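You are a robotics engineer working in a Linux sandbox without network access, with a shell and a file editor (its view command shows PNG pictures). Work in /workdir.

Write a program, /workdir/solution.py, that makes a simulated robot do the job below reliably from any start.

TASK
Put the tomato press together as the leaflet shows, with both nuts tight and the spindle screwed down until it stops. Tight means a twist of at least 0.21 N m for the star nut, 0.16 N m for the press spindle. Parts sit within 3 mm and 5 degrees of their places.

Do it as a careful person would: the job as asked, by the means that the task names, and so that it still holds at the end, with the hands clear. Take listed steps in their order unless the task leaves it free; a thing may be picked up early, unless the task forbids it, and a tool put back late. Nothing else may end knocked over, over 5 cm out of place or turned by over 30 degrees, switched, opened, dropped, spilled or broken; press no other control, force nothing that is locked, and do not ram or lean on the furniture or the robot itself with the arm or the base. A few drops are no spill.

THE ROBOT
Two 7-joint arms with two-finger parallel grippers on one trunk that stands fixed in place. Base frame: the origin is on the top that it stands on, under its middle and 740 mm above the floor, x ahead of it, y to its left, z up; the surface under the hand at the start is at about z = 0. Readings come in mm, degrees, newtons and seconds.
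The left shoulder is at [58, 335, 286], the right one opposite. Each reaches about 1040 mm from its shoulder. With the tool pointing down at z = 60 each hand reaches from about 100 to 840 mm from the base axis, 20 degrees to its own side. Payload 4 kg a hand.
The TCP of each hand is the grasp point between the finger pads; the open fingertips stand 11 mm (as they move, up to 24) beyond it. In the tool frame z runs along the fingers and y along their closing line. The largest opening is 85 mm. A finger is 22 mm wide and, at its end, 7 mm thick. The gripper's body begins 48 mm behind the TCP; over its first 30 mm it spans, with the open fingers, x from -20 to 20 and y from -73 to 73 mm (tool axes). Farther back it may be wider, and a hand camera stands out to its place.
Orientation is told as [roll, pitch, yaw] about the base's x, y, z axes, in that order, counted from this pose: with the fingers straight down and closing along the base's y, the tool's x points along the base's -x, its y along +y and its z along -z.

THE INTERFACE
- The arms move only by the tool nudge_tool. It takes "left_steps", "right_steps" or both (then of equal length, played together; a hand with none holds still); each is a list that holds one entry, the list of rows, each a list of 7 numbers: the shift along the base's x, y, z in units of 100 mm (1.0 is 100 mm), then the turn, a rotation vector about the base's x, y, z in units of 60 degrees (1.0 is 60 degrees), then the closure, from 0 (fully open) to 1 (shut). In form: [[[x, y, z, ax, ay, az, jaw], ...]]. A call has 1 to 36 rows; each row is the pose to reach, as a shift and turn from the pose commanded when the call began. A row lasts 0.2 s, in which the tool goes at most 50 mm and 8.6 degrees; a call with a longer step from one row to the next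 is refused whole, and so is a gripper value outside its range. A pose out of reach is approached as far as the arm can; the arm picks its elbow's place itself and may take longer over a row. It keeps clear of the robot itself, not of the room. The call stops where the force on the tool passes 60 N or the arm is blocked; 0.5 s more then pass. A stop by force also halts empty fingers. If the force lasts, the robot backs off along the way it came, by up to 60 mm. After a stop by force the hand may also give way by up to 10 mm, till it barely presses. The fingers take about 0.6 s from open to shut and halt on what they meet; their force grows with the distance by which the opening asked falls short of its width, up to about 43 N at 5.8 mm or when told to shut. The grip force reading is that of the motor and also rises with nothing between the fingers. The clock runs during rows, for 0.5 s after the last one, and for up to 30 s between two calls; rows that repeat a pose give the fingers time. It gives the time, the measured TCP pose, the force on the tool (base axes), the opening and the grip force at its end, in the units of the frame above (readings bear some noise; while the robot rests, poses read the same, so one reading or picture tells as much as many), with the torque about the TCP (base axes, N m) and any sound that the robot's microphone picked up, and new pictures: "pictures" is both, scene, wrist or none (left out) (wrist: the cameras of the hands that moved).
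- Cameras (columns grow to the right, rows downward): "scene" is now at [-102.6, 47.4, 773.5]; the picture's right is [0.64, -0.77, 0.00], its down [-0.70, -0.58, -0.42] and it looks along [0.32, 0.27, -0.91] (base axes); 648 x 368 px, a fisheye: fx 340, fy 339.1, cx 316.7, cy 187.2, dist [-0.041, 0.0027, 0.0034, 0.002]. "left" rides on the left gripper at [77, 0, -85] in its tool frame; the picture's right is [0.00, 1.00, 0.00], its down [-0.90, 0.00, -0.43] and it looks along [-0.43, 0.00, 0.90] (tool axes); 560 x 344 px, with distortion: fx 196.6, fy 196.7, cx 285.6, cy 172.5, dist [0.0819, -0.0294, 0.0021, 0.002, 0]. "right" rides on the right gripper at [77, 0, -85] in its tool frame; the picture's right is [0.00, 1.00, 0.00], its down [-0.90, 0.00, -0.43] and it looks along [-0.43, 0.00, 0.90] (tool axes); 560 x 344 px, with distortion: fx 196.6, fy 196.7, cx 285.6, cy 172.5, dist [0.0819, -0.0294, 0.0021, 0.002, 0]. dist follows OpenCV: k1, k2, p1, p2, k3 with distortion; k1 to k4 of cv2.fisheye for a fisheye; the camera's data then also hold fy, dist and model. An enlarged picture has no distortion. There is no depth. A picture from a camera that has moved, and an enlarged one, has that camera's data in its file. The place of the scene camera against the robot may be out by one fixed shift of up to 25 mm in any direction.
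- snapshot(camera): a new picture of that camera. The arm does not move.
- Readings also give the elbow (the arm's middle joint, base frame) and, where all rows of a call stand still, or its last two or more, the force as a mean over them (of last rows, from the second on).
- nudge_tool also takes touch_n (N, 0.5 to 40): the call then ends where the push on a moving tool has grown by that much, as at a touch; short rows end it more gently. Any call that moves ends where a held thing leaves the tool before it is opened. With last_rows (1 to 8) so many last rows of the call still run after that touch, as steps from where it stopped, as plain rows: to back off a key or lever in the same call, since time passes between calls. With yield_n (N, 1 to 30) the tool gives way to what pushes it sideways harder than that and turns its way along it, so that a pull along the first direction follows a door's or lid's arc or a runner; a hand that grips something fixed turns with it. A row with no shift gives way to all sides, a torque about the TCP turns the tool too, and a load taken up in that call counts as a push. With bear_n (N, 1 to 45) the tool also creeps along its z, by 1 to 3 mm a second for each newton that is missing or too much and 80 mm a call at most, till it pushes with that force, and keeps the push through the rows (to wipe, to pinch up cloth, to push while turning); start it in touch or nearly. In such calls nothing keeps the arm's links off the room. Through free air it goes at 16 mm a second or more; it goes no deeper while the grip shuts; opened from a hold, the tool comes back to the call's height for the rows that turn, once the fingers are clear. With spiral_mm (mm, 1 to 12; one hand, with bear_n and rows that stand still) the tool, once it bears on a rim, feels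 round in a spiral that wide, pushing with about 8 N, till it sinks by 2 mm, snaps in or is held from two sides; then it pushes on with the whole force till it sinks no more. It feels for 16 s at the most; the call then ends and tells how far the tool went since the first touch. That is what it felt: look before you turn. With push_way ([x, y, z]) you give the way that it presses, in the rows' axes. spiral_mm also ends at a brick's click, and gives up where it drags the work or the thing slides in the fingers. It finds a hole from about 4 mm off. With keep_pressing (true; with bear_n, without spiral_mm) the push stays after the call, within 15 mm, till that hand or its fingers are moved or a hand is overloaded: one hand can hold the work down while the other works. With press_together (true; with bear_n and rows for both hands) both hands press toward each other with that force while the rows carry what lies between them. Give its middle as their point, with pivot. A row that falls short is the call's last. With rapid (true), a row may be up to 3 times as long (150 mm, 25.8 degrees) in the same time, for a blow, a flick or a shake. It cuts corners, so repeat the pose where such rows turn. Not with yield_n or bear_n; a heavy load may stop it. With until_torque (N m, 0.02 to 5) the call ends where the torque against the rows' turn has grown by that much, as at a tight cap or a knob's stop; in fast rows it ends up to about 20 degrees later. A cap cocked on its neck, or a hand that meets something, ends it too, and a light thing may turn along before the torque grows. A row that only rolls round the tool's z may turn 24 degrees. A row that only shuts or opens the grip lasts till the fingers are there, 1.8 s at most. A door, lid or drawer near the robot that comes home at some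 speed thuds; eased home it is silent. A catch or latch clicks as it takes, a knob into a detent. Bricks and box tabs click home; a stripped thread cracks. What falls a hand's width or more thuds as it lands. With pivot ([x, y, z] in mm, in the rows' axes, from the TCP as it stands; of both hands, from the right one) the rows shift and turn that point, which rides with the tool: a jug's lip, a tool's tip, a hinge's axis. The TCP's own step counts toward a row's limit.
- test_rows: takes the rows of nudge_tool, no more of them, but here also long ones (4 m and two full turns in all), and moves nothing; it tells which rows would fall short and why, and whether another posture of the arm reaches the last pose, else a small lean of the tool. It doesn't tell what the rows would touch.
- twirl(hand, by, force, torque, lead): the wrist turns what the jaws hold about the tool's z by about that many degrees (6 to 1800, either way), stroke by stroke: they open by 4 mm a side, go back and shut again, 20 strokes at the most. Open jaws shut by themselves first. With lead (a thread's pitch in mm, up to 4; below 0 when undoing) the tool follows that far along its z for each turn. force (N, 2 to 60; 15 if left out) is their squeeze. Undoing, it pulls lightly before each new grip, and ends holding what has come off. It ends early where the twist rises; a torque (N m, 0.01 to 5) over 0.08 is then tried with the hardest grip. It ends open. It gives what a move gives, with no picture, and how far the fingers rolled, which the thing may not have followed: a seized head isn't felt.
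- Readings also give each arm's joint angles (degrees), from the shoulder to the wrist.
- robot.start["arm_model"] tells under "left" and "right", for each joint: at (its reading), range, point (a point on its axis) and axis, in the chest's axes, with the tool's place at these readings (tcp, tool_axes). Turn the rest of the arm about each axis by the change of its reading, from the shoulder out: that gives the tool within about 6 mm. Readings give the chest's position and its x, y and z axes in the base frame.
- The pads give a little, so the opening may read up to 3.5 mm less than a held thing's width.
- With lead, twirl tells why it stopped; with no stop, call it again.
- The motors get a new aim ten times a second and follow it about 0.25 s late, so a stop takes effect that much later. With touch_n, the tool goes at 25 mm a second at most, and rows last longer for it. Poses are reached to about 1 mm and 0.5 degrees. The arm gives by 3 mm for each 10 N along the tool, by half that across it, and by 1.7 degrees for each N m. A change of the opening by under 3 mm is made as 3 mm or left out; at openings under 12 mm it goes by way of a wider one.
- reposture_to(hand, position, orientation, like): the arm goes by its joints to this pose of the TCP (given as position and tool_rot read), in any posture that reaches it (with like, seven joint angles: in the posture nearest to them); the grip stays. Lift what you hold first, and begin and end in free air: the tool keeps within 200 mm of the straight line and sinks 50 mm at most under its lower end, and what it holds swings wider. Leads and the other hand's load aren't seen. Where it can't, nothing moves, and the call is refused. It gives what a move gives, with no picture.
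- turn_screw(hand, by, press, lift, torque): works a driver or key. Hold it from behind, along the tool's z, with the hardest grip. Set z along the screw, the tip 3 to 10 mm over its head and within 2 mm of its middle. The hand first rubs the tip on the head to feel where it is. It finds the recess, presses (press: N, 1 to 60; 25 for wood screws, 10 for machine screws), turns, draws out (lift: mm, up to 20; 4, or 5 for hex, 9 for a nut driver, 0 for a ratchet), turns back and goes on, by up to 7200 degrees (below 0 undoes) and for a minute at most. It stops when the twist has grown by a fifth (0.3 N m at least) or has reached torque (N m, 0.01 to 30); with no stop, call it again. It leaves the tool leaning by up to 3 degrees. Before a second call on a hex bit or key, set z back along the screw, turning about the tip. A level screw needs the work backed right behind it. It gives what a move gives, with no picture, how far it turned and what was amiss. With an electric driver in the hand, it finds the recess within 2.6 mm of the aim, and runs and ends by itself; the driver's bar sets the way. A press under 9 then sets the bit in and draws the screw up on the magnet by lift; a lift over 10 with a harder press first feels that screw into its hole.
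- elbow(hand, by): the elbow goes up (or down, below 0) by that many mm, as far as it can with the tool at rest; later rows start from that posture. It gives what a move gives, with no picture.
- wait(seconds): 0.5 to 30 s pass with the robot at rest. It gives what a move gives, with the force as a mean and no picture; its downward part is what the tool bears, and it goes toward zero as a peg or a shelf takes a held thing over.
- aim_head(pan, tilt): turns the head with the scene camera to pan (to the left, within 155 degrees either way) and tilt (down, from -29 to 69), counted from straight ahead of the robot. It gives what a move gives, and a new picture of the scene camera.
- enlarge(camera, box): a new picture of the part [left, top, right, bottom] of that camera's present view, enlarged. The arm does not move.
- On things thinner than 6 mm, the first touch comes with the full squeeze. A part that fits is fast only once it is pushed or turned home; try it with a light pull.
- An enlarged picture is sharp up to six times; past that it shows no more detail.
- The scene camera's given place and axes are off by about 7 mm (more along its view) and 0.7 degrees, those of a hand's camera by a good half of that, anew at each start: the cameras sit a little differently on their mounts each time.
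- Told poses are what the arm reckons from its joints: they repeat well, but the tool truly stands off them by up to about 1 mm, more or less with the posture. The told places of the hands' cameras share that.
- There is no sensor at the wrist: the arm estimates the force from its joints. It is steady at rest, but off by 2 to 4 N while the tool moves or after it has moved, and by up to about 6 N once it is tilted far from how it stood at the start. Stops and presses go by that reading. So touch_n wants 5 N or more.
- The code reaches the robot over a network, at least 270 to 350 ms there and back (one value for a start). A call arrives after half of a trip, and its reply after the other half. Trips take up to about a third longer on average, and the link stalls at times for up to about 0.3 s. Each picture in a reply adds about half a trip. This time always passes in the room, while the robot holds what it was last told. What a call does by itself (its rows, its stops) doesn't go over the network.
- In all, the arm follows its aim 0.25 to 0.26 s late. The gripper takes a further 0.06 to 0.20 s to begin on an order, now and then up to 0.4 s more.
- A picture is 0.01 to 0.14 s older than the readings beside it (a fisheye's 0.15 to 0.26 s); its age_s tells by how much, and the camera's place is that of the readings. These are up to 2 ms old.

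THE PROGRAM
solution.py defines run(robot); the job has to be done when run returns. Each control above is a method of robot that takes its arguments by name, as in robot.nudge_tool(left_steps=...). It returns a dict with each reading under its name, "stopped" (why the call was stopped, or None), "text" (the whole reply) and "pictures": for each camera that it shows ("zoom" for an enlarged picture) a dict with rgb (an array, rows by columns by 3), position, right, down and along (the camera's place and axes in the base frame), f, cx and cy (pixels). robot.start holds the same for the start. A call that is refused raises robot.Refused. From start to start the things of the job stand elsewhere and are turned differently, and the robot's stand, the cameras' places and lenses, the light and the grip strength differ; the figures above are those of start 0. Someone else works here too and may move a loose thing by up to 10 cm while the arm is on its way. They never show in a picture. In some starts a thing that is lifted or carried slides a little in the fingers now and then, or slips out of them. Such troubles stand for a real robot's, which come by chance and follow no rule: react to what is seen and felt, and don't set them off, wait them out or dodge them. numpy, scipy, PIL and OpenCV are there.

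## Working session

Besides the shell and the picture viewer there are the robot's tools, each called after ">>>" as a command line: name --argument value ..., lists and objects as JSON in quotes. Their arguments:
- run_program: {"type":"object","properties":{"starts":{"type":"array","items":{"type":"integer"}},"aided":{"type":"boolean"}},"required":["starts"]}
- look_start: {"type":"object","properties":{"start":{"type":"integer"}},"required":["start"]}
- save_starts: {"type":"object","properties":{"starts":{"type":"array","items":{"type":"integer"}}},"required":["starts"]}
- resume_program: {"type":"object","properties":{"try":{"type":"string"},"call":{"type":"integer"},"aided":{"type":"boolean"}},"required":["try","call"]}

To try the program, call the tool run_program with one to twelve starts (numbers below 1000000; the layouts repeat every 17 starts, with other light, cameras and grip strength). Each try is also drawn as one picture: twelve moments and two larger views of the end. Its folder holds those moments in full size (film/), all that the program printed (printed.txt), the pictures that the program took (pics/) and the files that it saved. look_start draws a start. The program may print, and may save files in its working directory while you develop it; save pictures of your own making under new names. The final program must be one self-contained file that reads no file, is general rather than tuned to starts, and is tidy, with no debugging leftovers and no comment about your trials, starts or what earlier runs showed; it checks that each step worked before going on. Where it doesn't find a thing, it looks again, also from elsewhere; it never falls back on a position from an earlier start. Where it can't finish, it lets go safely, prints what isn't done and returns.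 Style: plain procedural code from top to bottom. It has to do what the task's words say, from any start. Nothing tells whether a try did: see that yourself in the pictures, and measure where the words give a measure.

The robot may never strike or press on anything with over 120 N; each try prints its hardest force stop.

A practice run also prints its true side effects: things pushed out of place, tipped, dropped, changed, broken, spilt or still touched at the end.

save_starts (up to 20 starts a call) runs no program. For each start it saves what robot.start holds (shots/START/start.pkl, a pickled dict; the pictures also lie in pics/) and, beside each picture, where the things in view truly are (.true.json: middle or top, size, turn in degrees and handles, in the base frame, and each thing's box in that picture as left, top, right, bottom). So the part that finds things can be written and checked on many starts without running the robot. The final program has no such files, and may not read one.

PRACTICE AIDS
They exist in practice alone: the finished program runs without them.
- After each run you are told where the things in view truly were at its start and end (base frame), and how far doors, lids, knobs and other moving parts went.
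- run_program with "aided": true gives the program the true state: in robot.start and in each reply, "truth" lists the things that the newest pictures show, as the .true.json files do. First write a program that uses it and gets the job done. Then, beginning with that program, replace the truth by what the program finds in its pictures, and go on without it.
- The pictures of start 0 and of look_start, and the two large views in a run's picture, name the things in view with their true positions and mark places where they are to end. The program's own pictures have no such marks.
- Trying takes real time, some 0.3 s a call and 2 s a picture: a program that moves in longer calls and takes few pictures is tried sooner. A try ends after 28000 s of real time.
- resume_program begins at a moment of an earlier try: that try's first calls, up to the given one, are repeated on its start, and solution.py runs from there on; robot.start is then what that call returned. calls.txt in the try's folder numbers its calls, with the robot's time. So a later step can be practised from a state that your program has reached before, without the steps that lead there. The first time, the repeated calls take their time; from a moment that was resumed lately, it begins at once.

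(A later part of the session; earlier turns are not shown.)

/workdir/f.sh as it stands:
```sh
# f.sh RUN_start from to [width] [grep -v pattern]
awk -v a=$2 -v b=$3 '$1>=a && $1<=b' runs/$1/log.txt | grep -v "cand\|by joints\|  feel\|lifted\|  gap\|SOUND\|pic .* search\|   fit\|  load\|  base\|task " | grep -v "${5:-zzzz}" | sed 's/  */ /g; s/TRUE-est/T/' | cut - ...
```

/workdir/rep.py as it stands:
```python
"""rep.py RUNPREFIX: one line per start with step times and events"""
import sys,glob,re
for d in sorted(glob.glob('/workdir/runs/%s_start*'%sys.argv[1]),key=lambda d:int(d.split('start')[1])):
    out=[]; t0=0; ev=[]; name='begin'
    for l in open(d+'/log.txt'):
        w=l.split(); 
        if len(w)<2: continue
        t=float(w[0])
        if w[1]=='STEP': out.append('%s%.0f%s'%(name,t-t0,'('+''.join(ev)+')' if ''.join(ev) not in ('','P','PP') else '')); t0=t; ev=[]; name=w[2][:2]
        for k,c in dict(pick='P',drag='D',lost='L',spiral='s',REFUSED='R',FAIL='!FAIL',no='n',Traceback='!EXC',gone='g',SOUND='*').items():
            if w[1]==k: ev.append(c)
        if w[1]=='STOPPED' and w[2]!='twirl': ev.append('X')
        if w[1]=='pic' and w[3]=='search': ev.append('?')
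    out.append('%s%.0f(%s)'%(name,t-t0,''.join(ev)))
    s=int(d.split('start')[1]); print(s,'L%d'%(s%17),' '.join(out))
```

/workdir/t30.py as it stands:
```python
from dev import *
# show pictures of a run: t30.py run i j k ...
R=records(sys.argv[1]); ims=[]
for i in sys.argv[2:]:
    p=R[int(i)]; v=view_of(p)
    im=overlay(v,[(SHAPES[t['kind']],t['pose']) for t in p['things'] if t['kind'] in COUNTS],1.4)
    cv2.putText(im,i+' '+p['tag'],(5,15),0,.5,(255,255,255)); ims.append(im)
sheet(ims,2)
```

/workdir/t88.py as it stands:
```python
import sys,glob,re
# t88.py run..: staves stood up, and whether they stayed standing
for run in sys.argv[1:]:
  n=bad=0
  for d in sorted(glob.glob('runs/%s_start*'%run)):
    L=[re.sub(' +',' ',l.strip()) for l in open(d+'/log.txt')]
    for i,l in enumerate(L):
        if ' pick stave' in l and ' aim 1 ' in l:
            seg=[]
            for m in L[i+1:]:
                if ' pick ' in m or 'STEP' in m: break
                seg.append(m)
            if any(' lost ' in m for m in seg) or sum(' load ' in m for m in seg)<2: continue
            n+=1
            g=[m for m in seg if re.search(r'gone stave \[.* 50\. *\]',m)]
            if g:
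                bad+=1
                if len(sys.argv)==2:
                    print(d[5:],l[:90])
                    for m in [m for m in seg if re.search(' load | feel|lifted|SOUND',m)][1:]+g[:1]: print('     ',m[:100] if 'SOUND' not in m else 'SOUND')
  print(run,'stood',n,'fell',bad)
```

>>> run_program --starts '[212,213,214,215,216,217,218,219,220,221,222,223]'

```text
start 212: the program ran to its end; ended at 2144 s after 771 calls; force stops 0; side effects: none; picture: runs/027_start212/film.png
truly, at the start (base frame, mm): press base middle [266.0, 490.0, 56.0], turned -90.0 degrees; basket stave middle [156.0, 1006.0, 5.0], turned 124.0 degrees; basket stave middle [310.0, 771.0, 5.0], turned 170.0 degrees; basket stave middle [87.0, 593.0, 5.0], turned 36.0 degrees; basket stave middle [457.0, 649.0, 50.0], turned 104.0 degrees; basket stave middle [405.0, 605.0, 5.0], turned 175.0 degrees; basket stave middle [132.0, 917.0, 5.0], turned 5.0 degrees; basket stave middle [129.0, 736.0, 5.0], turned 169.0 degrees; basket stave middle [317.0, 740.0, 15.0], turned 23.0 degrees; basket stave middle [413.0, 511.0, 50.0], turned 168.0 degrees; basket stave middle [101.0, 465.0, 5.0], turned -135.0 degrees; pressing plate middle [242.0, 10.0, 34.0], turned -155.0 degrees; thrust block middle [523.0, 144.0, 23.0], turned 40.0 degrees; basket hoop middle [214.0, 205.0, 8.0], turned -86.0 degrees; press yoke middle [410.0, 833.0, 32.0], turned 87.0 degrees; star nut middle [384.0, 274.0, 11.0], turned 177.0 degrees
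truly, at the end (base frame, mm): press base middle [266.0, 490.0, 56.0], turned -90.0 degrees; basket stave middle [257.0, 432.0, 68.0], turned -18.0 degrees; basket stave middle [215.0, 490.0, 68.0], turned -90.0 degrees; basket stave middle [326.0, 525.0, 68.0], turned 126.0 degrees; basket stave middle [325.0, 454.0, 68.0], turned 53.0 degrees; basket stave middle [227.0, 525.0, 68.0], turned -126.0 degrees; basket stave middle [227.0, 454.0, 68.0], turned -54.0 degrees; basket stave middle [258.0, 548.0, 68.0], turned -162.0 degrees; basket stave middle [295.0, 548.0, 68.0], turned -18.0 degrees; basket stave middle [295.0, 432.0, 68.0], turned -162.0 degrees; basket stave middle [337.0, 490.0, 68.0], turned -90.0 degrees; pressing plate middle [275.0, 489.0, 52.0], turned -65.0 degrees; thrust block middle [275.0, 490.0, 98.0], turned 101.0 degrees; basket hoop middle [275.0, 491.0, 112.0], turned -44.0 degrees; press yoke middle [276.0, 491.0, 120.0], turned 90.0 degrees; star nut middle [277.0, 625.0, 111.0], turned -109.0 degrees

start 213: the program ran to its end; ended at 1845 s after 669 calls; force stops 0; side effects: none; picture: runs/027_start213/film.png
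truly, at the start (base frame, mm): press base middle [266.0, 590.0, 56.0], turned -90.0 degrees; basket stave middle [46.0, 789.0, 5.0], turned -178.0 degrees; basket stave middle [286.0, 830.0, 50.0], turned -87.0 degrees; basket stave middle [198.0, 1130.0, 5.0], turned 21.0 degrees; basket stave middle [107.0, 921.0, 11.0], turned -114.0 degrees; basket stave middle [30.0, 1000.0, 5.0], turned -134.0 degrees; basket stave middle [130.0, 969.0, 5.0], turned -157.0 degrees; basket stave middle [315.0, 831.0, 5.0], turned -12.0 degrees; basket stave middle [420.0, 672.0, 5.0], turned -100.0 degrees; basket stave middle [111.0, 873.0, 5.0], turned 86.0 degrees; basket stave middle [99.0, 629.0, 5.0], turned 61.0 degrees; pressing plate middle [164.0, 151.0, 34.0], turned -47.0 degrees; thrust block middle [406.0, 390.0, 23.0], turned 50.0 degrees; basket hoop middle [197.0, 336.0, 8.0], turned -94.0 degrees; press yoke middle [475.0, 969.0, 32.0], turned -62.0 degrees; star nut middle [412.0, 508.0, 11.0], turned -51.0 degrees
truly, at the end (base frame, mm): press base middle [266.0, 590.0, 56.0], turned -90.0 degrees; basket stave middle [337.0, 590.0, 68.0], turned 90.0 degrees; basket stave middle [295.0, 532.0, 68.0], turned -162.0 degrees; basket stave middle [257.0, 532.0, 68.0], turned -18.0 degrees; basket stave middle [226.0, 626.0, 68.0], turned -126.0 degrees; basket stave middle [226.0, 554.0, 68.0], turned 126.0 degrees; basket stave middle [215.0, 590.0, 68.0], turned 90.0 degrees; basket stave middle [257.0, 648.0, 68.0], turned 18.0 degrees; basket stave middle [325.0, 626.0, 68.0], turned 126.0 degrees; basket stave middle [295.0, 648.0, 68.0], turned -18.0 degrees; basket stave middle [325.0, 554.0, 68.0], turned -126.0 degrees; pressing plate middle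 [276.0, 590.0, 52.0], turned 58.0 degrees; thrust block middle [275.0, 590.0, 98.0], turned 96.0 degrees; basket hoop middle [275.0, 590.0, 112.0], turned -166.0 degrees; press yoke middle [276.0, 591.0, 120.0], turned 90.0 degrees; star nut middle [276.0, 725.0, 111.0], turned 123.0 degrees

start 214: the program ran to its end; ended at 1669 s after 562 calls; force stops 0; side effects: none; picture: runs/027_start214/film.png
truly, at the start (base frame, mm): press base middle [193.0, 593.0, 56.0], turned -78.0 degrees; basket stave middle [-1.0, 845.0, 5.0], turned 7.0 degrees; basket stave middle [287.0, 793.0, 50.0], turned 122.0 degrees; basket stave middle [61.0, 711.0, 5.0], turned 37.0 degrees; basket stave middle [63.0, 925.0, 50.0], turned -25.0 degrees; basket stave middle [279.0, 1082.0, 5.0], turned 48.0 degrees; basket stave middle [64.0, 763.0, 50.0], turned 166.0 degrees; basket stave middle [95.0, 1054.0, 5.0], turned 123.0 degrees; basket stave middle [95.0, 989.0, 5.0], turned 150.0 degrees; basket stave middle [208.0, 1068.0, 50.0], turned -84.0 degrees; basket stave middle [113.0, 797.0, 50.0], turned -170.0 degrees; pressing plate middle [149.0, 155.0, 34.0], turned 47.0 degrees; thrust block middle [387.0, 99.0, 23.0], turned 117.0 degrees; basket hoop middle [240.0, 330.0, 8.0], turned -90.0 degrees; press yoke middle [402.0, 768.0, 32.0], turned 84.0 degrees; star nut middle [455.0, 270.0, 11.0], turned 159.0 degrees
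truly, at the end (base frame, mm): press base middle [193.0, 593.0, 56.0], turned -78.0 degrees; basket stave middle [147.0, 620.0, 68.0], turned -115.0 degrees; basket stave middle [263.0, 607.0, 68.0], turned 101.0 degrees; basket stave middle [173.0, 648.0, 68.0], turned 29.0 degrees; basket stave middle [244.0, 639.0, 68.0], turned -43.0 degrees; basket stave middle [196.0, 534.0, 68.0], turned -7.0 degrees; basket stave middle [233.0, 542.0, 68.0], turned 30.0 degrees; basket stave middle [162.0, 549.0, 68.0], turned 137.0 degrees; basket stave middle [143.0, 582.0, 68.0], turned 101.0 degrees; basket stave middle [210.0, 655.0, 68.0], turned -6.0 degrees; basket stave middle [258.0, 569.0, 68.0], turned -114.0 degrees; pressing plate middle [203.0, 595.0, 52.0], turned 178.0 degrees; thrust block middle [203.0, 595.0, 98.0], turned -141.0 degrees; basket hoop middle [203.0, 595.0, 112.0], turned -79.0 degrees; press yoke middle [203.0, 595.0, 120.0], turned 102.0 degrees; star nut middle [176.0, 727.0, 111.0], turned -132.0 degrees

start 215: the program ran to its end; ended at 2034 s after 790 calls; force stops 0; side effects: none; picture: runs/027_start215/film.png
truly, at the start (base frame, mm): press base middle [266.0, 490.0, 56.0], turned -90.0 degrees; basket stave middle [0.0, 706.0, 5.0], turned -164.0 degrees; basket stave middle [421.0, 824.0, 10.0], turned -134.0 degrees; basket stave middle [437.0, 880.0, 5.0], turned 85.0 degrees; basket stave middle [390.0, 974.0, 5.0], turned -72.0 degrees; basket stave middle [422.0, 561.0, 5.0], turned 57.0 degrees; basket stave middle [312.0, 892.0, 12.0], turned 117.0 degrees; basket stave middle [410.0, 751.0, 5.0], turned 54.0 degrees; basket stave middle [207.0, 1046.0, 5.0], turned -92.0 degrees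; basket stave middle [65.0, 487.0, 5.0], turned 138.0 degrees; basket stave middle [42.0, 905.0, 5.0], turned -66.0 degrees; pressing plate middle [218.0, 26.0, 34.0], turned -20.0 degrees; thrust block middle [382.0, 30.0, 23.0], turned -48.0 degrees; basket hoop middle [200.0, 226.0, 8.0], turned -84.0 degrees; press yoke middle [355.0, 770.0, 32.0], turned -90.0 degrees; star nut middle [326.0, 248.0, 11.0], turned 7.0 degrees
truly, at the end (base frame, mm): press base middle [266.0, 490.0, 56.0], turned -90.0 degrees; basket stave middle [325.0, 454.0, 68.0], turned 54.0 degrees; basket stave middle [325.0, 526.0, 68.0], turned 126.0 degrees; basket stave middle [215.0, 490.0, 68.0], turned 90.0 degrees; basket stave middle [227.0, 454.0, 68.0], turned 126.0 degrees; basket stave middle [337.0, 490.0, 68.0], turned 90.0 degrees; basket stave middle [227.0, 526.0, 68.0], turned 54.0 degrees; basket stave middle [295.0, 548.0, 68.0], turned -18.0 degrees; basket stave middle [257.0, 432.0, 68.0], turned 162.0 degrees; basket stave middle [294.0, 432.0, 68.0], turned 18.0 degrees; basket stave middle [257.0, 548.0, 68.0], turned -162.0 degrees; pressing plate middle [275.0, 491.0, 52.0], turned 86.0 degrees; thrust block middle [275.0, 490.0, 98.0], turned 27.0 degrees; basket hoop middle [275.0, 489.0, 112.0], turned -45.0 degrees; press yoke middle [276.0, 489.0, 120.0], turned -90.0 degrees; star nut middle [276.0, 355.0, 111.0], turned -8.0 degrees

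start 216: the program ran to its end; ended at 2015 s after 772 calls; force stops 0; side effects: none; picture: runs/027_start216/film.png
truly, at the start (base frame, mm): press base middle [266.0, 590.0, 56.0], turned -90.0 degrees; basket stave middle [396.0, 845.0, 5.0], turned 18.0 degrees; basket stave middle [77.0, 875.0, 5.0], turned 70.0 degrees; basket stave middle [252.0, 1087.0, 5.0], turned -80.0 degrees; basket stave middle [102.0, 657.0, 5.0], turned -68.0 degrees; basket stave middle [361.0, 1004.0, 17.0], turned -90.0 degrees; basket stave middle [139.0, 998.0, 5.0], turned -174.0 degrees; basket stave middle [307.0, 827.0, 5.0], turned -1.0 degrees; basket stave middle [60.0, 764.0, 5.0], turned 110.0 degrees; basket stave middle [576.0, 794.0, 5.0], turned -105.0 degrees; basket stave middle [100.0, 814.0, 5.0], turned -94.0 degrees; pressing plate middle [202.0, 92.0, 34.0], turned 91.0 degrees; thrust block middle [356.0, 162.0, 23.0], turned -51.0 degrees; basket hoop middle [224.0, 330.0, 8.0], turned -92.0 degrees; press yoke middle [355.0, 870.0, 32.0], turned -90.0 degrees; star nut middle [52.0, 445.0, 11.0], turned 84.0 degrees
truly, at the end (base frame, mm): press base middle [266.0, 590.0, 56.0], turned -90.0 degrees; basket stave middle [295.0, 648.0, 68.0], turned -18.0 degrees; basket stave middle [326.0, 625.0, 68.0], turned -54.0 degrees; basket stave middle [215.0, 590.0, 68.0], turned 89.0 degrees; basket stave middle [295.0, 532.0, 68.0], turned -162.0 degrees; basket stave middle [257.0, 648.0, 68.0], turned -162.0 degrees; basket stave middle [257.0, 532.0, 68.0], turned -18.0 degrees; basket stave middle [227.0, 554.0, 68.0], turned 126.0 degrees; basket stave middle [337.0, 590.0, 68.0], turned 90.0 degrees; basket stave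 middle [227.0, 626.0, 68.0], turned -126.0 degrees; basket stave middle [325.0, 554.0, 68.0], turned -126.0 degrees; pressing plate middle [275.0, 589.0, 52.0], turned -164.0 degrees; thrust block middle [275.0, 589.0, 98.0], turned 24.0 degrees; basket hoop middle [276.0, 589.0, 112.0], turned -88.0 degrees; press yoke middle [276.0, 591.0, 120.0], turned -90.0 degrees; star nut middle [276.0, 725.0, 111.0], turned 5.0 degrees

start 217: the program ran to its end; ended at 1876 s after 730 calls; force stops 0; side effects: none; picture: runs/027_start217/film.png
truly, at the start (base frame, mm): press base middle [100.0, 606.0, 56.0], turned 175.0 degrees; basket stave middle [203.0, 1143.0, 5.0], turned 131.0 degrees; basket stave middle [98.0, 898.0, 11.0], turned 94.0 degrees; basket stave middle [142.0, 767.0, 5.0], turned -39.0 degrees; basket stave middle [247.0, 735.0, 5.0], turned -95.0 degrees; basket stave middle [371.0, 765.0, 5.0], turned -32.0 degrees; basket stave middle [53.0, 858.0, 5.0], turned -167.0 degrees; basket stave middle [449.0, 816.0, 5.0], turned -176.0 degrees; basket stave middle [303.0, 858.0, 5.0], turned 7.0 degrees; basket stave middle [113.0, 965.0, 5.0], turned 96.0 degrees; basket stave middle [353.0, 835.0, 5.0], turned 156.0 degrees; pressing plate middle [192.0, 154.0, 34.0], turned -75.0 degrees; thrust block middle [435.0, 92.0, 23.0], turned -169.0 degrees; basket hoop middle [373.0, 498.0, 8.0], turned 173.0 degrees; press yoke middle [439.0, 1012.0, 32.0], turned -42.0 degrees; star nut middle [305.0, 290.0, 11.0], turned -99.0 degrees
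truly, at the end (base frame, mm): press base middle [100.0, 606.0, 56.0], turned 175.0 degrees; basket stave middle [43.0, 620.0, 68.0], turned 67.0 degrees; basket stave middle [94.0, 535.0, 68.0], turned -5.0 degrees; basket stave middle [40.0, 582.0, 68.0], turned -77.0 degrees; basket stave middle [60.0, 550.0, 68.0], turned -41.0 degrees; basket stave middle [156.0, 572.0, 68.0], turned 67.0 degrees; basket stave middle [131.0, 544.0, 68.0], turned 31.0 degrees; basket stave middle [104.0, 657.0, 68.0], turned 175.0 degrees; basket stave middle [159.0, 610.0, 68.0], turned 103.0 degrees; basket stave middle [68.0, 648.0, 68.0], turned 31.0 degrees; basket stave middle [139.0, 642.0, 68.0], turned -41.0 degrees; pressing plate middle [100.0, 596.0, 52.0], turned 55.0 degrees; thrust block middle [100.0, 597.0, 98.0], turned -52.0 degrees; basket hoop middle [99.0, 595.0, 112.0], turned -116.0 degrees; press yoke middle [99.0, 596.0, 120.0], turned -5.0 degrees; star nut middle [234.0, 584.0, 111.0], turned -69.0 degrees

start 218: the program ran to its end; ended at 1805 s after 703 calls; force stops 0; side effects: none; picture: runs/027_start218/film.png
truly, at the start (base frame, mm): press base middle [266.0, 590.0, 56.0], turned -90.0 degrees; basket stave middle [236.0, 786.0, 31.0], turned 9.0 degrees; basket stave middle [270.0, 1133.0, 5.0], turned 42.0 degrees; basket stave middle [409.0, 744.0, 5.0], turned -135.0 degrees; basket stave middle [412.0, 664.0, 5.0], turned -103.0 degrees; basket stave middle [399.0, 899.0, 5.0], turned -10.0 degrees; basket stave middle [73.0, 970.0, 5.0], turned 10.0 degrees; basket stave middle [134.0, 1030.0, 5.0], turned -15.0 degrees; basket stave middle [112.0, 653.0, 5.0], turned 110.0 degrees; basket stave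 middle [106.0, 465.0, 5.0], turned -152.0 degrees; basket stave middle [152.0, 853.0, 5.0], turned -2.0 degrees; pressing plate middle [146.0, 176.0, 34.0], turned 171.0 degrees; thrust block middle [356.0, 158.0, 23.0], turned -59.0 degrees; basket hoop middle [240.0, 330.0, 8.0], turned -90.0 degrees; press yoke middle [326.0, 909.0, 32.0], turned -91.0 degrees; star nut middle [425.0, 444.0, 11.0], turned -40.0 degrees
truly, at the end (base frame, mm): press base middle [266.0, 590.0, 56.0], turned -90.0 degrees; basket stave middle [326.0, 554.0, 68.0], turned -126.0 degrees; basket stave middle [227.0, 554.0, 68.0], turned -54.0 degrees; basket stave middle [295.0, 648.0, 68.0], turned 162.0 degrees; basket stave middle [326.0, 625.0, 68.0], turned -54.0 degrees; basket stave middle [227.0, 626.0, 68.0], turned -126.0 degrees; basket stave middle [257.0, 648.0, 68.0], turned -162.0 degrees; basket stave middle [216.0, 590.0, 68.0], turned 90.0 degrees; basket stave middle [337.0, 589.0, 68.0], turned 90.0 degrees; basket stave middle [295.0, 531.0, 68.0], turned -162.0 degrees; basket stave middle [257.0, 532.0, 68.0], turned 162.0 degrees; pressing plate middle [276.0, 590.0, 52.0], turned -83.0 degrees; thrust block middle [277.0, 590.0, 98.0], turned 16.0 degrees; basket hoop middle [276.0, 589.0, 112.0], turned -104.0 degrees; press yoke middle [275.0, 591.0, 120.0], turned 90.0 degrees; star nut middle [277.0, 725.0, 111.0], turned -18.0 degrees

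start 219: the program ran to its end; ended at 1805 s after 705 calls; force stops 0; side effects: none; picture: runs/027_start219/film.png
truly, at the start (base frame, mm): press base middle [322.0, 300.0, 56.0], turned -135.0 degrees; basket stave middle [724.0, 640.0, 5.0], turned -121.0 degrees; basket stave middle [552.0, 375.0, 5.0], turned -83.0 degrees; basket stave middle [524.0, 289.0, 5.0], turned 153.0 degrees; basket stave middle [349.0, 551.0, 5.0], turned -95.0 degrees; basket stave middle [227.0, 514.0, 5.0], turned 50.0 degrees; basket stave middle [458.0, 694.0, 5.0], turned -49.0 degrees; basket stave middle [538.0, 425.0, 5.0], turned -71.0 degrees; basket stave middle [582.0, 716.0, 5.0], turned -113.0 degrees; basket stave middle [447.0, 601.0, 5.0], turned -53.0 degrees; basket stave middle [403.0, 149.0, 5.0], turned -40.0 degrees; pressing plate middle [-65.0, 180.0, 34.0], turned -148.0 degrees; thrust block middle [43.0, -104.0, 23.0], turned -104.0 degrees; basket hoop middle [113.0, 139.0, 8.0], turned -136.0 degrees; press yoke middle [722.0, 436.0, 32.0], turned 115.0 degrees; star nut middle [77.0, -45.0, 11.0], turned -92.0 degrees
truly, at the end (base frame, mm): press base middle [322.0, 300.0, 56.0], turned -135.0 degrees; basket stave middle [269.0, 303.0, 68.0], turned 81.0 degrees; basket stave middle [357.0, 347.0, 68.0], turned 153.0 degrees; basket stave middle [389.0, 283.0, 68.0], turned 82.0 degrees; basket stave middle [339.0, 233.0, 68.0], turned -171.0 degrees; basket stave middle [301.0, 239.0, 68.0], turned 153.0 degrees; basket stave middle [320.0, 353.0, 68.0], turned 9.0 degrees; basket stave middle [383.0, 321.0, 68.0], turned -63.0 degrees; basket stave middle [286.0, 336.0, 68.0], turned -135.0 degrees; basket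 stave middle [275.0, 265.0, 68.0], turned 117.0 degrees; basket stave middle [373.0, 250.0, 68.0], turned 45.0 degrees; pressing plate middle [329.0, 293.0, 52.0], turned -27.0 degrees; thrust block middle [329.0, 293.0, 98.0], turned 30.0 degrees; basket hoop middle [328.0, 293.0, 112.0], turned -121.0 degrees; press yoke middle [329.0, 292.0, 120.0], turned 45.0 degrees; star nut middle [425.0, 388.0, 111.0], turned 55.0 degrees

start 220: the program ran to its end; ended at 2004 s after 732 calls; force stops 0; side effects: none; picture: runs/027_start220/film.png
truly, at the start (base frame, mm): press base middle [393.0, 300.0, 56.0], turned -135.0 degrees; basket stave middle [566.0, 438.0, 50.0], turned 113.0 degrees; basket stave middle [653.0, 726.0, 5.0], turned 29.0 degrees; basket stave middle [536.0, 672.0, 5.0], turned -41.0 degrees; basket stave middle [473.0, 579.0, 50.0], turned 59.0 degrees; basket stave middle [518.0, 205.0, 5.0], turned -104.0 degrees; basket stave middle [651.0, 347.0, 10.0], turned -155.0 degrees; basket stave middle [701.0, 404.0, 5.0], turned -103.0 degrees; basket stave middle [317.0, 499.0, 5.0], turned -92.0 degrees; basket stave middle [607.0, 310.0, 5.0], turned -15.0 degrees; basket stave middle [421.0, 515.0, 5.0], turned 36.0 degrees; pressing plate middle [172.0, -151.0, 34.0], turned -175.0 degrees; thrust block middle [28.0, 242.0, 23.0], turned -5.0 degrees; basket hoop middle [188.0, 158.0, 8.0], turned -137.0 degrees; press yoke middle [654.0, 435.0, 32.0], turned -135.0 degrees; star nut middle [345.0, -71.0, 11.0], turned 107.0 degrees
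truly, at the end (base frame, mm): press base middle [393.0, 300.0, 56.0], turned -135.0 degrees; basket stave middle [460.0, 283.0, 68.0], turned 81.0 degrees; basket stave middle [346.0, 265.0, 68.0], turned -64.0 degrees; basket stave middle [357.0, 336.0, 68.0], turned 45.0 degrees; basket stave middle [372.0, 238.0, 68.0], turned -28.0 degrees; basket stave middle [454.0, 320.0, 68.0], turned -63.0 degrees; basket stave middle [428.0, 347.0, 68.0], turned 153.0 degrees; basket stave middle [340.0, 302.0, 68.0], turned -99.0 degrees; basket stave middle [410.0, 232.0, 68.0], turned -171.0 degrees; basket stave middle [390.0, 353.0, 68.0], turned 9.0 degrees; basket stave middle [443.0, 250.0, 68.0], turned 45.0 degrees; pressing plate middle [400.0, 292.0, 52.0], turned -100.0 degrees; thrust block middle [399.0, 293.0, 98.0], turned 69.0 degrees; basket hoop middle [401.0, 294.0, 112.0], turned -138.0 degrees; press yoke middle [401.0, 293.0, 120.0], turned -135.0 degrees; star nut middle [496.0, 388.0, 111.0], turned 141.0 degrees

start 221: the program ran to its end; ended at 1875 s after 715 calls; force stops 0; side effects: none; picture: runs/027_start221/film.png
truly, at the start (base frame, mm): press base middle [209.0, 643.0, 56.0], turned -95.0 degrees; basket stave middle [393.0, 845.0, 5.0], turned 146.0 degrees; basket stave middle [291.0, 1078.0, 5.0], turned 65.0 degrees; basket stave middle [384.0, 699.0, 50.0], turned 117.0 degrees; basket stave middle [35.0, 890.0, 5.0], turned -133.0 degrees; basket stave middle [10.0, 999.0, 5.0], turned 133.0 degrees; basket stave middle [352.0, 1081.0, 11.0], turned 0.0 degrees; basket stave middle [390.0, 1029.0, 5.0], turned 7.0 degrees; basket stave middle [315.0, 952.0, 10.0], turned -141.0 degrees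; basket stave middle [434.0, 787.0, 5.0], turned 21.0 degrees; basket stave middle [357.0, 960.0, 5.0], turned -132.0 degrees; pressing plate middle [67.0, 215.0, 34.0], turned 88.0 degrees; thrust block middle [234.0, 164.0, 23.0], turned 86.0 degrees; basket hoop middle [230.0, 361.0, 8.0], turned -96.0 degrees; press yoke middle [197.0, 1166.0, 32.0], turned 6.0 degrees; star nut middle [368.0, 607.0, 11.0], turned 131.0 degrees
truly, at the end (base frame, mm): press base middle [209.0, 642.0, 56.0], turned -95.0 degrees; basket stave middle [243.0, 697.0, 68.0], turned 156.0 degrees; basket stave middle [195.0, 586.0, 68.0], turned -24.0 degrees; basket stave middle [233.0, 582.0, 68.0], turned -168.0 degrees; basket stave middle [280.0, 636.0, 68.0], turned -95.0 degrees; basket stave middle [206.0, 701.0, 68.0], turned 13.0 degrees; basket stave middle [167.0, 610.0, 68.0], turned 121.0 degrees; basket stave middle [158.0, 647.0, 68.0], turned 85.0 degrees; basket stave middle [265.0, 601.0, 68.0], turned -132.0 degrees; basket stave middle [272.0, 672.0, 68.0], turned 121.0 degrees; basket stave middle [173.0, 682.0, 68.0], turned -131.0 degrees; pressing plate middle [219.0, 641.0, 52.0], turned -67.0 degrees; thrust block middle [219.0, 640.0, 98.0], turned -173.0 degrees; basket hoop middle [220.0, 643.0, 112.0], turned -83.0 degrees; press yoke middle [219.0, 641.0, 120.0], turned -95.0 degrees; star nut middle [232.0, 776.0, 111.0], turned -128.0 degrees

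start 222: the program ran to its end; ended at 2230 s after 850 calls; force stops 0; side effects: none; picture: runs/027_start222/film.png
truly, at the start (base frame, mm): press base middle [393.0, 300.0, 56.0], turned -135.0 degrees; basket stave middle [479.0, 619.0, 5.0], turned 123.0 degrees; basket stave middle [702.0, 701.0, 5.0], turned -124.0 degrees; basket stave middle [573.0, 428.0, 50.0], turned -70.0 degrees; basket stave middle [766.0, 370.0, 5.0], turned -11.0 degrees; basket stave middle [675.0, 524.0, 50.0], turned -98.0 degrees; basket stave middle [706.0, 415.0, 5.0], turned -94.0 degrees; basket stave middle [746.0, 450.0, 5.0], turned 89.0 degrees; basket stave middle [522.0, 233.0, 5.0], turned 127.0 degrees; basket stave middle [346.0, 504.0, 5.0], turned 23.0 degrees; basket stave middle [716.0, 390.0, 14.0], turned 168.0 degrees; pressing plate middle [-77.0, 125.0, 34.0], turned -62.0 degrees; thrust block middle [192.0, -138.0, 23.0], turned 167.0 degrees; basket hoop middle [187.0, 147.0, 8.0], turned -137.0 degrees; press yoke middle [654.0, 435.0, 32.0], turned -135.0 degrees; star nut middle [100.0, -8.0, 11.0], turned 48.0 degrees
truly, at the end (base frame, mm): press base middle [393.0, 300.0, 56.0], turned -135.0 degrees; basket stave middle [454.0, 321.0, 68.0], turned 117.0 degrees; basket stave middle [345.0, 265.0, 68.0], turned 117.0 degrees; basket stave middle [372.0, 238.0, 68.0], turned -27.0 degrees; basket stave middle [391.0, 353.0, 68.0], turned 9.0 degrees; basket stave middle [409.0, 232.0, 68.0], turned -171.0 degrees; basket stave middle [340.0, 303.0, 68.0], turned 81.0 degrees; basket stave middle [357.0, 336.0, 68.0], turned 45.0 degrees; basket stave middle [460.0, 283.0, 68.0], turned 81.0 degrees; basket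 stave middle [444.0, 250.0, 68.0], turned -135.0 degrees; basket stave middle [428.0, 347.0, 68.0], turned -27.0 degrees; pressing plate middle [400.0, 293.0, 52.0], turned 57.0 degrees; thrust block middle [400.0, 293.0, 98.0], turned -118.0 degrees; basket hoop middle [401.0, 293.0, 112.0], turned -138.0 degrees; press yoke middle [400.0, 292.0, 120.0], turned -135.0 degrees; star nut middle [496.0, 388.0, 111.0], turned 116.0 degrees

start 223: the program ran to its end; ended at 1911 s after 703 calls; force stops 0; side effects: none; picture: runs/027_start223/film.png
truly, at the start (base frame, mm): press base middle [322.0, 300.0, 56.0], turned -135.0 degrees; basket stave middle [614.0, 721.0, 5.0], turned -178.0 degrees; basket stave middle [304.0, 619.0, 5.0], turned -92.0 degrees; basket stave middle [370.0, 559.0, 5.0], turned -69.0 degrees; basket stave middle [340.0, 707.0, 50.0], turned -98.0 degrees; basket stave middle [720.0, 313.0, 5.0], turned -140.0 degrees; basket stave middle [685.0, 605.0, 5.0], turned -168.0 degrees; basket stave middle [501.0, 447.0, 21.0], turned -123.0 degrees; basket stave middle [598.0, 362.0, 5.0], turned 56.0 degrees; basket stave middle [437.0, 770.0, 5.0], turned 86.0 degrees; basket stave middle [774.0, 434.0, 5.0], turned 126.0 degrees; pressing plate middle [-133.0, 194.0, 34.0], turned 53.0 degrees; thrust block middle [48.0, -111.0, 23.0], turned -86.0 degrees; basket hoop middle [100.0, 167.0, 8.0], turned -144.0 degrees; press yoke middle [583.0, 435.0, 32.0], turned -135.0 degrees; star nut middle [480.0, 193.0, 11.0], turned -38.0 degrees
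truly, at the end (base frame, mm): press base middle [322.0, 300.0, 56.0], turned -135.0 degrees; basket stave middle [320.0, 353.0, 68.0], turned -171.0 degrees; basket stave middle [339.0, 233.0, 68.0], turned -171.0 degrees; basket stave middle [372.0, 250.0, 68.0], turned 45.0 degrees; basket stave middle [301.0, 239.0, 68.0], turned 153.0 degrees; basket stave middle [357.0, 347.0, 68.0], turned 153.0 degrees; basket stave middle [286.0, 336.0, 68.0], turned -135.0 degrees; basket stave middle [275.0, 265.0, 68.0], turned 117.0 degrees; basket stave middle [390.0, 283.0, 68.0], turned -99.0 degrees; basket stave middle [384.0, 321.0, 68.0], turned -63.0 degrees; basket stave middle [269.0, 302.0, 68.0], turned -99.0 degrees; pressing plate middle [329.0, 293.0, 52.0], turned -173.0 degrees; thrust block middle [330.0, 294.0, 98.0], turned -71.0 degrees; basket hoop middle [330.0, 292.0, 112.0], turned -46.0 degrees; press yoke middle [329.0, 292.0, 120.0], turned -135.0 degrees; star nut middle [425.0, 388.0, 111.0], turned -54.0 degrees
```

```bash
cd /workdir && cp final_v1.py solution.py; for d in runs/027_start*; do echo "$d printed:$(wc -c < $d/printed.txt) lost:$(grep -c ' lost ' $d/log.txt) tb:$(grep -c Traceback $d/log.txt) sound:$(grep -c SOUND $d/log.txt) refused:$(grep -c REFUSED $d/log.txt) spiral:$(grep -c ' spiral ' $d/log.txt)"; done; python3 rep.py 027 | cut -c1-260 | head -70
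```

```text
runs/027_start212 printed:0 lost:2 tb:0 sound:2 refused:0 spiral:4
runs/027_start213 printed:0 lost:2 tb:0 sound:0 refused:0 spiral:0
runs/027_start214 printed:0 lost:0 tb:0 sound:1 refused:0 spiral:0
runs/027_start215 printed:0 lost:3 tb:0 sound:1 refused:0 spiral:2
runs/027_start216 printed:0 lost:3 tb:0 sound:2 refused:0 spiral:2
runs/027_start217 printed:0 lost:0 tb:0 sound:0 refused:0 spiral:0
runs/027_start218 printed:0 lost:0 tb:0 sound:0 refused:0 spiral:0
runs/027_start219 printed:0 lost:0 tb:0 sound:0 refused:0 spiral:0
runs/027_start220 printed:0 lost:2 tb:0 sound:0 refused:0 spiral:0
runs/027_start221 printed:0 lost:0 tb:0 sound:0 refused:0 spiral:1
runs/027_start222 printed:0 lost:5 tb:0 sound:2 refused:0 spiral:0
runs/027_start223 printed:0 lost:2 tb:0 sound:1 refused:0 spiral:1
212 L8 begin53 pl51 bl34 st131(gPP) st54 st121(PgP) st106(PgP) st135(gPggPP) st111 st184(PX*LPPP) st102 st109(PPP) st83 ho30 yo62(PXsXsXs) nu308(PX*LgggP) nu253(gPXs) sp213(PP)
213 L9 begin46 pl51 bl32 st46 st84 st83 st106(PPP) st117 st95(PPP) st87(gPP) st133(PXLPXLPP) st87 st97 ho54 yo35 nu245 nu234 sp208(PP)
214 L10 begin54 pl50 bl32 st53 st30 st44 st31 st37 st80 st102(PPP) st106(P*gPP) st71 st77 ho61 yo29 nu361 nu251 sp194(P)
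215 L11 begin50 pl50 bl30 st76 st64 st94(PPP) st83 st61 st88 st139(PPggP) st70(gPgP) st137(PXLPPggP) st92(DPP) ho61(PX*LP) yo189(PXLPPs) nu309(PPPXs) nu228 sp208(PP)
216 L12 begin51 pl49 bl35 st76 st89(gPP) st220(PX*LPPX*LPP) st75 st62 st73 st98(PXLPP) st60 st155(gPPPP) st140(PPP) ho70 yo51(PXsXs) nu256 nu227 sp222(PP)
217 L13 begin50 pl52 bl50(ggP) st83 st64 st91 st119(PPP) st103(PPP) st102(PPP) st96(PPP) st102(PPP) st73 st78 ho32 yo63 nu268 nu226 sp218(PP)
218 L14 begin49 pl50 bl32 st78 st73 st77 st104(PPP) st82 st84(PPP) st115(PPP) st94(PPP) st88 st94(DPP) ho54 yo34 nu255 nu225 sp212(PP)
219 L15 begin56 pl70 bl77 st71 st77 st75(PgggP) st73 st95(PPP) st95(PPP) st122(PPP) st81 st63 st110(DPP) ho33 yo29 nu270(PgP) nu225 sp177(g?????gP)
220 L16 begin57 pl50 bl79 st37 st133(PXLPP) st87(PgP) st105 st177(PPPXLP) st126(PPgP) st67(PgP) st98(PPP) st111(PPP) st92 ho28 yo29 nu281 nu223 sp219(PP)
221 L0 begin48 pl76 bl34 st34(gP) st93(gPP) st114(gPP) st102 st88(PPP) st78(gPP) st72 st69 st99 st171(DDgDPPP) ho50 yo58 nu238(PXs) nu230 sp216(PP)
222 L1 begin59 pl73 bl30 st46 st32 st168(PX*LPP) st70 st84(PPP) st384(PPgPPPPPPPP) st64 st153(PLPXLPP) st97(PX*LPP) st88 ho28 yo29 nu280(PPXLP) nu329(DgPPP) sp211(PP)
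223 L2 begin46 pl79 bl71 st35 st90 st59 st110(PPgP) st81 st60 st83 st102(PX*LPP) st80 st151(PgPgP) ho57(gPP) yo37(PXs) nu230 nu223 sp312(PXLPPP)
```

```bash
cd /workdir && python3 t88.py 027 | tail -15 | cut -c1-200; grep -h " lost \|SOUND\|REFUSED" runs/027_start*/log.txt | cut -c1-200 | head -40
```

```text
027_start214 528 pick stave left [ 95.2 989. 5. ] aim 1 lean 33.0 open 43
      535 lifted 32.0 [2.8 2.1 0.3] [-0.13, 0.38, 0.09]
      539 load stave [-0.2 -0.1 -0. ] [ 0.2 0.3 -0.1] support 1.00
      543 load stave [-0.3 -0. 0.4] [-0. -0.1 -0. ] support 1.00
      547 feel [ 0.4 -0.4 1.2] [-0.2 3. 1.3]
      SOUND
      554 gone stave [ 60. 836.9 50. ] shown 1.00 own 0.00 bare 1.00
027_start222 608 pick stave left [350.4 102.5 5. ] aim 1 lean 33.0 open 43
      614 lifted 31.9 [ 1.4 -1.4 -0.4] [0.15, 0.17, -0.02]
      619 load stave [0.1 0.1 2.1] [ 0.1 -0. 0.1] support 0.95
      622 load stave [0.1 0. 0.1] [-0. -0.2 0. ] support 0.93
      626 feel [ 0.1 -0. 1.7] [-1.1 1. 3.1]
      639 gone stave [349.6 102.2 50. ] shown 1.00 own 0.00 bare 1.00
027 stood 111 fell 2
814   SOUND [[1.0, -0.0005, 0.0], [0.0005, 1.0, 0.0004], [0.0, -0.0004, 1.0]] | head pan, tilt: [17.9, 55.1] | heard: thud | stopped (left hand): the held thing left the tool; the commanded pose is no
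814   lost stave 0.0
1388   SOUND xes: [[1.0, 0.0, 0.0], [0.0, 1.0, 0.0], [0.0, 0.0, 1.0]] | head pan, tilt: [17.9, 55.1] | heard: thud | stopped in row 5 (left hand): the held thing left the tool; the commanded pose is n
1388   lost nut 0.0
762   lost stave 0.0
791   lost stave 0.0
550   SOUND t joints allow a turn about the tool's z of: [330.0, -120.0] | chest position: [-0.1, 0.2, 285.9] | chest axes: [[1.0, 0.0, 0.0], [0.0, 1.0, 0.0], [0.0, 0.0, 1.0]] | head pan, tilt: [63.8,
826   lost stave 0.0
1052   SOUND xes: [[1.0, 0.0, 0.0], [0.0, 1.0, 0.0], [0.0, 0.0, 1.0]] | head pan, tilt: [27.9, 68.8] | heard: thud | stopped in row 3 (left hand): the held thing left the tool; the commanded pose is n
1052   lost hoop 0.0
1109   lost yoke 0.0
319   SOUND es: [[1.0, 0.0, 0.0], [0.0, 1.0, 0.0], [0.0, 0.0, 1.0]] | head pan, tilt: [40.4, 62.7] | heard: thud | stopped in row 19 (left hand): the held thing left the tool; the commanded pose is no
319   lost stave 0.0
411   SOUND 1.0, 0.0002, 0.0], [-0.0002, 1.0, 0.0], [0.0, 0.0, 1.0]] | head pan, tilt: [40.4, 62.7] | heard: thud | stopped in row 8 (left hand): the held thing left the tool; the commanded pose is no
411   lost stave 0.0
745   lost stave 0.0
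250   lost stave 0.0
642   lost stave 0.0
288   SOUND es: [[1.0, 0.0, 0.0], [0.0, 1.0, 0.0], [0.0, 0.0, 1.0]] | head pan, tilt: [-4.0, 68.8] | heard: thud | stopped in row 28 (left hand): the held thing left the tool; the commanded pose is no
288   lost stave 0.0
1030   lost stave 0.0
1076   lost stave 0.0
1184   SOUND xes: [[1.0, 0.0, 0.0], [0.0, 1.0, 0.0], [0.0, 0.0, 1.0]] | head pan, tilt: [-4.0, 68.8] | heard: thud | stopped in row 5 (left hand): the held thing left the tool; the commanded pose is n
1184   lost stave 0.0
1446   lost nut 0.0
739   SOUND  axes: [[1.0, 0.0001, 0.0], [-0.0001, 1.0, 0.0], [0.0, 0.0, 1.0]] | head pan, tilt: [31.2, 55.8] | heard: thud | stopped (left hand): the held thing left the tool; the commanded pose is no
739   lost stave 0.0
1613   lost spindle 0.0
```

```bash
cd /workdir && cat st.sh; sh st.sh 027_start222 stave 5 | grep -v " pic \|  fit \|  feel  \| gap \|lifted" | cut -c1-150 | head -80
```

```text
# st.sh RUN_start kind n : log of that step (short)
awk -v k="$2" -v n="$3" '$2=="STEP"{on=($3==k && $4==n)} on' runs/$1/log.txt | grep -v "cand\|by joints\|  feel\|lifted\|  gap\|   fit\|  load\|  base\|task \|pic \|twirl" | sed 's/  */ /g; s/TRUE-est/T/; s/STOPPED nudge_tool/STOP/; s/; the commanded.*//' | cut -c1-${4:-110}
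562 STEP stave 5 cpu 115
570 pick stave left [715.9 389.7 13.7] aim 2 lean 4.7 open 43 
608 pick stave left [350.4 102.5 5. ] aim 1 lean 33.0 open 43 
639 gone stave [349.6 102.2 50. ] shown 1.00 own 0.00 bare 1.00
639 fallen stave [394.7 116.9 124.9] 27.0 0.90 0.41 
676 ghost stave [394.7 116.9 124.9] 4
690 pick stave left [745.2 450. 5. ] aim 2 lean 15.0 open 43 
715 pick stave left [744.8 450.1 5. ] aim 2 lean 15.0 open 43 
729 pick stave left [746. 449.9 5. ] aim 2 lean 15.0 open 43 
746 pick stave left [745.6 450.1 5. ] aim 2 lean 15.0 open 43 
755 fallen stave [637.5 380.2 151.4] 53.8 0.83 0.24 
764 pick stave left [768.7 369.3 5. ] aim 2 lean 0.0 open 43 
804 ghost stave [637.5 380.2 151.4] 4
813 fallen stave [364.9 156. 5. ] 90.0 0.84 0.45 
837 pick stave left [411.3 131.3 5. ] aim 2 lean 15.0 open 43 
869 pick stave left [364.6 155.9 5. ] aim 1 lean 33.0 open 43 
896 fallen stave [411.1 131. 50. ] 180.0 0.75 0.37 
922 pick stave left [411.5 130.6 50. ] aim None lean 0.0 open 21 
943 seat height [0.6 1.3]
946 sits [0.1 0.1 0.7] 0.3 support 0.87 
```

```bash
cd /workdir && sh st.sh 027_start212 yoke 0 | grep -v " pic \|  fit " | cut -c1-170 | head -50; echo; sh st.sh 027_start214 nut 0 | grep -v " pic \|  fit " | cut -c1-150 | head -40
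```

```text
1304 STEP yoke 0 cpu 361
1312 pick yoke left [409.3 834.7 32. ] aim None lean 0.0 open 33.6 
1332 seat height [ 0.3 23.3]
1337 STOP stopped in row 3 (left hand): it sank and bears again, or is held from two sides
1337 spiral stopped in row 3 (left hand): it sank and bears again, or is held from two sides
1343 seat height [ 1.5 24.8]
1348 STOP stopped in row 3 (left hand): it sank and bears again, or is held from two sides
1348 spiral stopped in row 3 (left hand): it sank and bears again, or is held from two sides
1355 seat height [ 2.7 24.8]
1363 STOP stopped in row 3 (left hand): it sank and bears again, or is held from two sides
1363 spiral stopped in row 3 (left hand): it sank and bears again, or is held from two sides
1366 sits [-0.5 -0.1 -0.2] 0.9 support 0.88 

857 STEP nut 0 cpu 138
864 pick nut left [387.1 465.6 11. ] aim None lean 0.0 open 40 
882 seat height [ 0.2 -1.3]
1218 sits [0.2 0.3 0.8] 0.3 support 0.87 
```

```bash
cd /workdir && sh f.sh 027_start222 676 765 | cut -c1-190 | head -60; echo; sh f.sh 027_start212 1312 1367 | grep -v " pic " | cut -c1-250 | head -50
```

```text
676 pic 95 borne_out_again
676 ghost stave [394.7 116.9 124.9] 4
684 pic 96 examine
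690 pic 97 examine
690 pick stave left [745.2 450. 5. ] aim 2 lean 15.0 open 43 
712 pic 98 examine
715 pic 99 examine
715 pick stave left [744.8 450.1 5. ] aim 2 lean 15.0 open 43 
727 pic 100 examine
729 pic 101 examine
729 pick stave left [746. 449.9 5. ] aim 2 lean 15.0 open 43 
744 pic 102 examine
746 pic 103 examine
746 pick stave left [745.6 450.1 5. ] aim 2 lean 15.0 open 43 
755 pic 104 examine
755 fallen stave [637.5 380.2 151.4] 53.8 0.83 0.24 
764 pic 105 examine
764 pick stave left [768.7 369.3 5. ] aim 2 lean 0.0 open 43 

1312 pick yoke left [409.3 834.7 32. ] aim None lean 0.0 open 33.6 
1332 seat height [ 0.3 23.3]
1337 STOPPED nudge_tool stopped in row 3 (left hand): it sank and bears again, or is held from two sides; the 
1337 spiral stopped in row 3 (left hand): it sank and bears again, or is held from two sides; the commanded po
1343 seat height [ 1.5 24.8]
1348 STOPPED nudge_tool stopped in row 3 (left hand): it sank and bears again, or is held from two sides; the 
1348 spiral stopped in row 3 (left hand): it sank and bears again, or is held from two sides; the commanded po
1355 seat height [ 2.7 24.8]
1363 STOPPED nudge_tool stopped in row 3 (left hand): it sank and bears again, or is held from two sides; the 
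1363 spiral stopped in row 3 (left hand): it sank and bears again, or is held from two sides; the commanded po
1366 sits [-0.5 -0.1 -0.2] 0.9 support 0.88 
1366 STEP nut 0 cpu 363
```

```bash
cd /workdir && awk '$1>=880 && $1<=1220' runs/027_start214/log.txt | grep "twirl" | grep -v STOPPED | sed 's/  */ /g' | cut -c1-230; grep -h "seat height" runs/02[457]_start*/log.txt | wc -l; for d in runs/02[457]_start*; do awk '$2=="STEP"{on=($3=="yoke")} on' $d/log.txt | grep -c " spiral " | tr '\n' ' '; done
```

```text
906 twirl fingers rolled: 400.0 | strokes: 3 [-1.000e-01 1.000e-01 1.402e+02] [-35.2 4.2 3.4 140.2 -0.5 35.3 141.8] 
938 twirl fingers rolled: 400.0 | strokes: 3 [ 0. 0.3 132.1] [-37.6 6.1 1. 140.5 -0.6 33.9 136.3] 
970 twirl fingers rolled: 400.0 | strokes: 3 [ 0.4 0. 132.5] [-36.1 5.6 2.3 141.1 -0.4 33.2 135.5] 
1002 twirl fingers rolled: 400.0 | strokes: 3 [6.000e-01 1.000e-01 1.327e+02] [-36. 5.6 1.9 140.9 0.2 33.3 134.5] 
1034 twirl fingers rolled: 400.0 | strokes: 3 [ 0.5 0.2 133.4] [-3.570e+01 5.700e+00 2.300e+00 1.405e+02 1.000e-01 3.400e+01 | 1.352e+02] 
1061 twirl fingers rolled: 190.0 | strokes: 3 | stopped: the twist at the wrist rose to the torque asked for [ 0.6 0.4 133.3] [-27. 5.5 11.9 140.9 -1.8 33.9 54.4] 
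1090 twirl fingers rolled: 400.0 | strokes: 3 [-1.000e-01 4.000e-01 1.335e+02] [-35.5 5.5 3.5 140.8 -1.1 33.7 135.8] 
1130 twirl fingers rolled: 400.0 | strokes: 4 [ -1.6 -0.6 134. ] [-35.6 5.4 3.2 140.8 -0.2 33.7 138.4] 
1150 twirl fingers rolled: 1.0 | strokes: 2 | stopped: the twist at the wrist rose to the torque asked for [ -0.4 -0.3 134.4] [-13.3 5.1 27.2 141.5 -4. 33.9 -73.3] 
1183 twirl fingers rolled: 400.0 | strokes: 4 [3.500e+00 1.000e-01 1.336e+02] [-35.2 5.4 2.4 140.9 -0.3 33.8 139.2] 
1203 twirl fingers rolled: 1.0 | strokes: 2 | stopped: the twist at the wrist rose to the torque asked for [ 0.6 -0.2 134. ] [-14.3 5.3 26.4 141.4 -4.4 34.1 -71. ] 
1216 twirl fingers rolled: 1.0 | strokes: 2 | stopped: the twist at the wrist rose to the torque asked for [ -0.2 -0.3 133.9] [-14.4 5.3 26.5 141.4 -4.5 34. -71. ] 
630
0 0 0 0 0 0 0 0 1 0 0 0 0 0 0 1 0 1 0 3 0 0 0 0 3 0 0 1 2 0 0 0 0 0 0 1 
```

```bash
cd /workdir && awk '$1>=684 && $1<=760' runs/027_start222/log.txt | grep -v " pic \|  fit \|cand" | sed 's/  */ /g' | cut -c1-170; awk '$1>=684 && $1<=760' runs/027_start222/log.txt | grep "fit stave \[74" | sed 's/  */ /g' | cut -c1-150; python3 t30.py 027_start222 97 99 101 103
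```

```text
690 pick stave left [745.2 450. 5. ] aim 2 lean 15.0 open 43 
697 feel [2.4 0.1 5.8] [-0.3 -1.3 7.9]
698 task left 0.6
698 by joints 1 [ 4. 59. 34. 65. -42. 52. 36.] [ -10. 50. 4. 59. -8. 56. -164.]
715 pick stave left [744.8 450.1 5. ] aim 2 lean 15.0 open 43 
718 feel [2.9 0.1 6.7] [ 0.6 -0.6 7.1]
720 task left 0.6
729 pick stave left [746. 449.9 5. ] aim 2 lean 15.0 open 43 
735 feel [ 1.4 -0.1 5.1] [ 0.7 -0.6 4.2]
737 task left 0.6
746 pick stave left [745.6 450.1 5. ] aim 2 lean 15.0 open 43 
750 feel [2.6 0.1 4.1] [ 1.1 -1.5 4.8]
751 task left 0.6
755 fallen stave [637.5 380.2 151.4] 53.8 0.83 0.24 
684 fit stave [745.7 450. 5. ] tilt 90.0 blur 1.15 support 0.99 shown 1.00 own 1.00 bare 0.00
684 fit stave [746.2 416.1 5. ] tilt 90.0 blur 1.15 support 0.39 shown 1.00 own 0.92 bare 0.00
684 fit stave [740.2 403.1 5. ] tilt 90.0 blur 1.95 support 0.53 shown 0.75 own 0.78 bare 0.00
684 fit stave [748.3 414.6 5. ] tilt 90.0 blur 1.10 support 0.38 shown 1.00 own 0.83 bare 0.00
690 fit stave [745.2 450. 5. ] tilt 90.0 blur 0.51 support 0.95 shown 1.00 own 1.00 bare 0.00
690 fit stave [749.5 421.3 5. ] tilt 90.0 blur 0.58 support 0.40 shown 0.72 own 0.92 bare 0.00
690 fit stave [749.2 421.1 5. ] tilt 90.0 blur 0.92 support 0.47 shown 0.72 own 0.92 bare 0.00
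690 fit stave [748.4 420.4 5. ] tilt 90.0 blur 0.49 support 0.45 shown 0.67 own 0.67 bare 0.00
690 fit stave [749.1 426.3 16. ] tilt 90.0 blur 2.19 support 0.35 shown 0.50 own 0.67 bare 0.33
690 fit stave [749.1 426.3 16. ] tilt 90.0 blur 2.19 support 0.35 shown 0.50 own 0.67 bare 0.33
712 fit stave [745.4 450. 5. ] tilt 90.0 blur 1.33 support 0.84 shown 0.87 own 1.00 bare 0.00
715 fit stave [744.8 450.1 5. ] tilt 90.0 blur 0.83 support 0.90 shown 0.73 own 1.00 bare 0.00
727 fit stave [745.8 450.4 5. ] tilt 90.0 blur 1.16 support 0.95 shown 1.00 own 1.00 bare 0.00
729 fit stave [746. 449.9 5. ] tilt 90.0 blur 0.51 support 0.98 shown 1.00 own 1.00 bare 0.00
729 fit stave [746.8 427.5 5. ] tilt 90.0 blur 0.38 support 0.40 shown 0.87 own 0.62 bare 0.15
744 fit stave [744.7 450.4 5. ] tilt 90.0 blur 1.33 support 0.85 shown 0.87 own 1.00 bare 0.00
746 fit stave [745.6 450.1 5. ] tilt 90.0 blur 0.84 support 0.90 shown 0.73 own 1.00 bare 0.00
```

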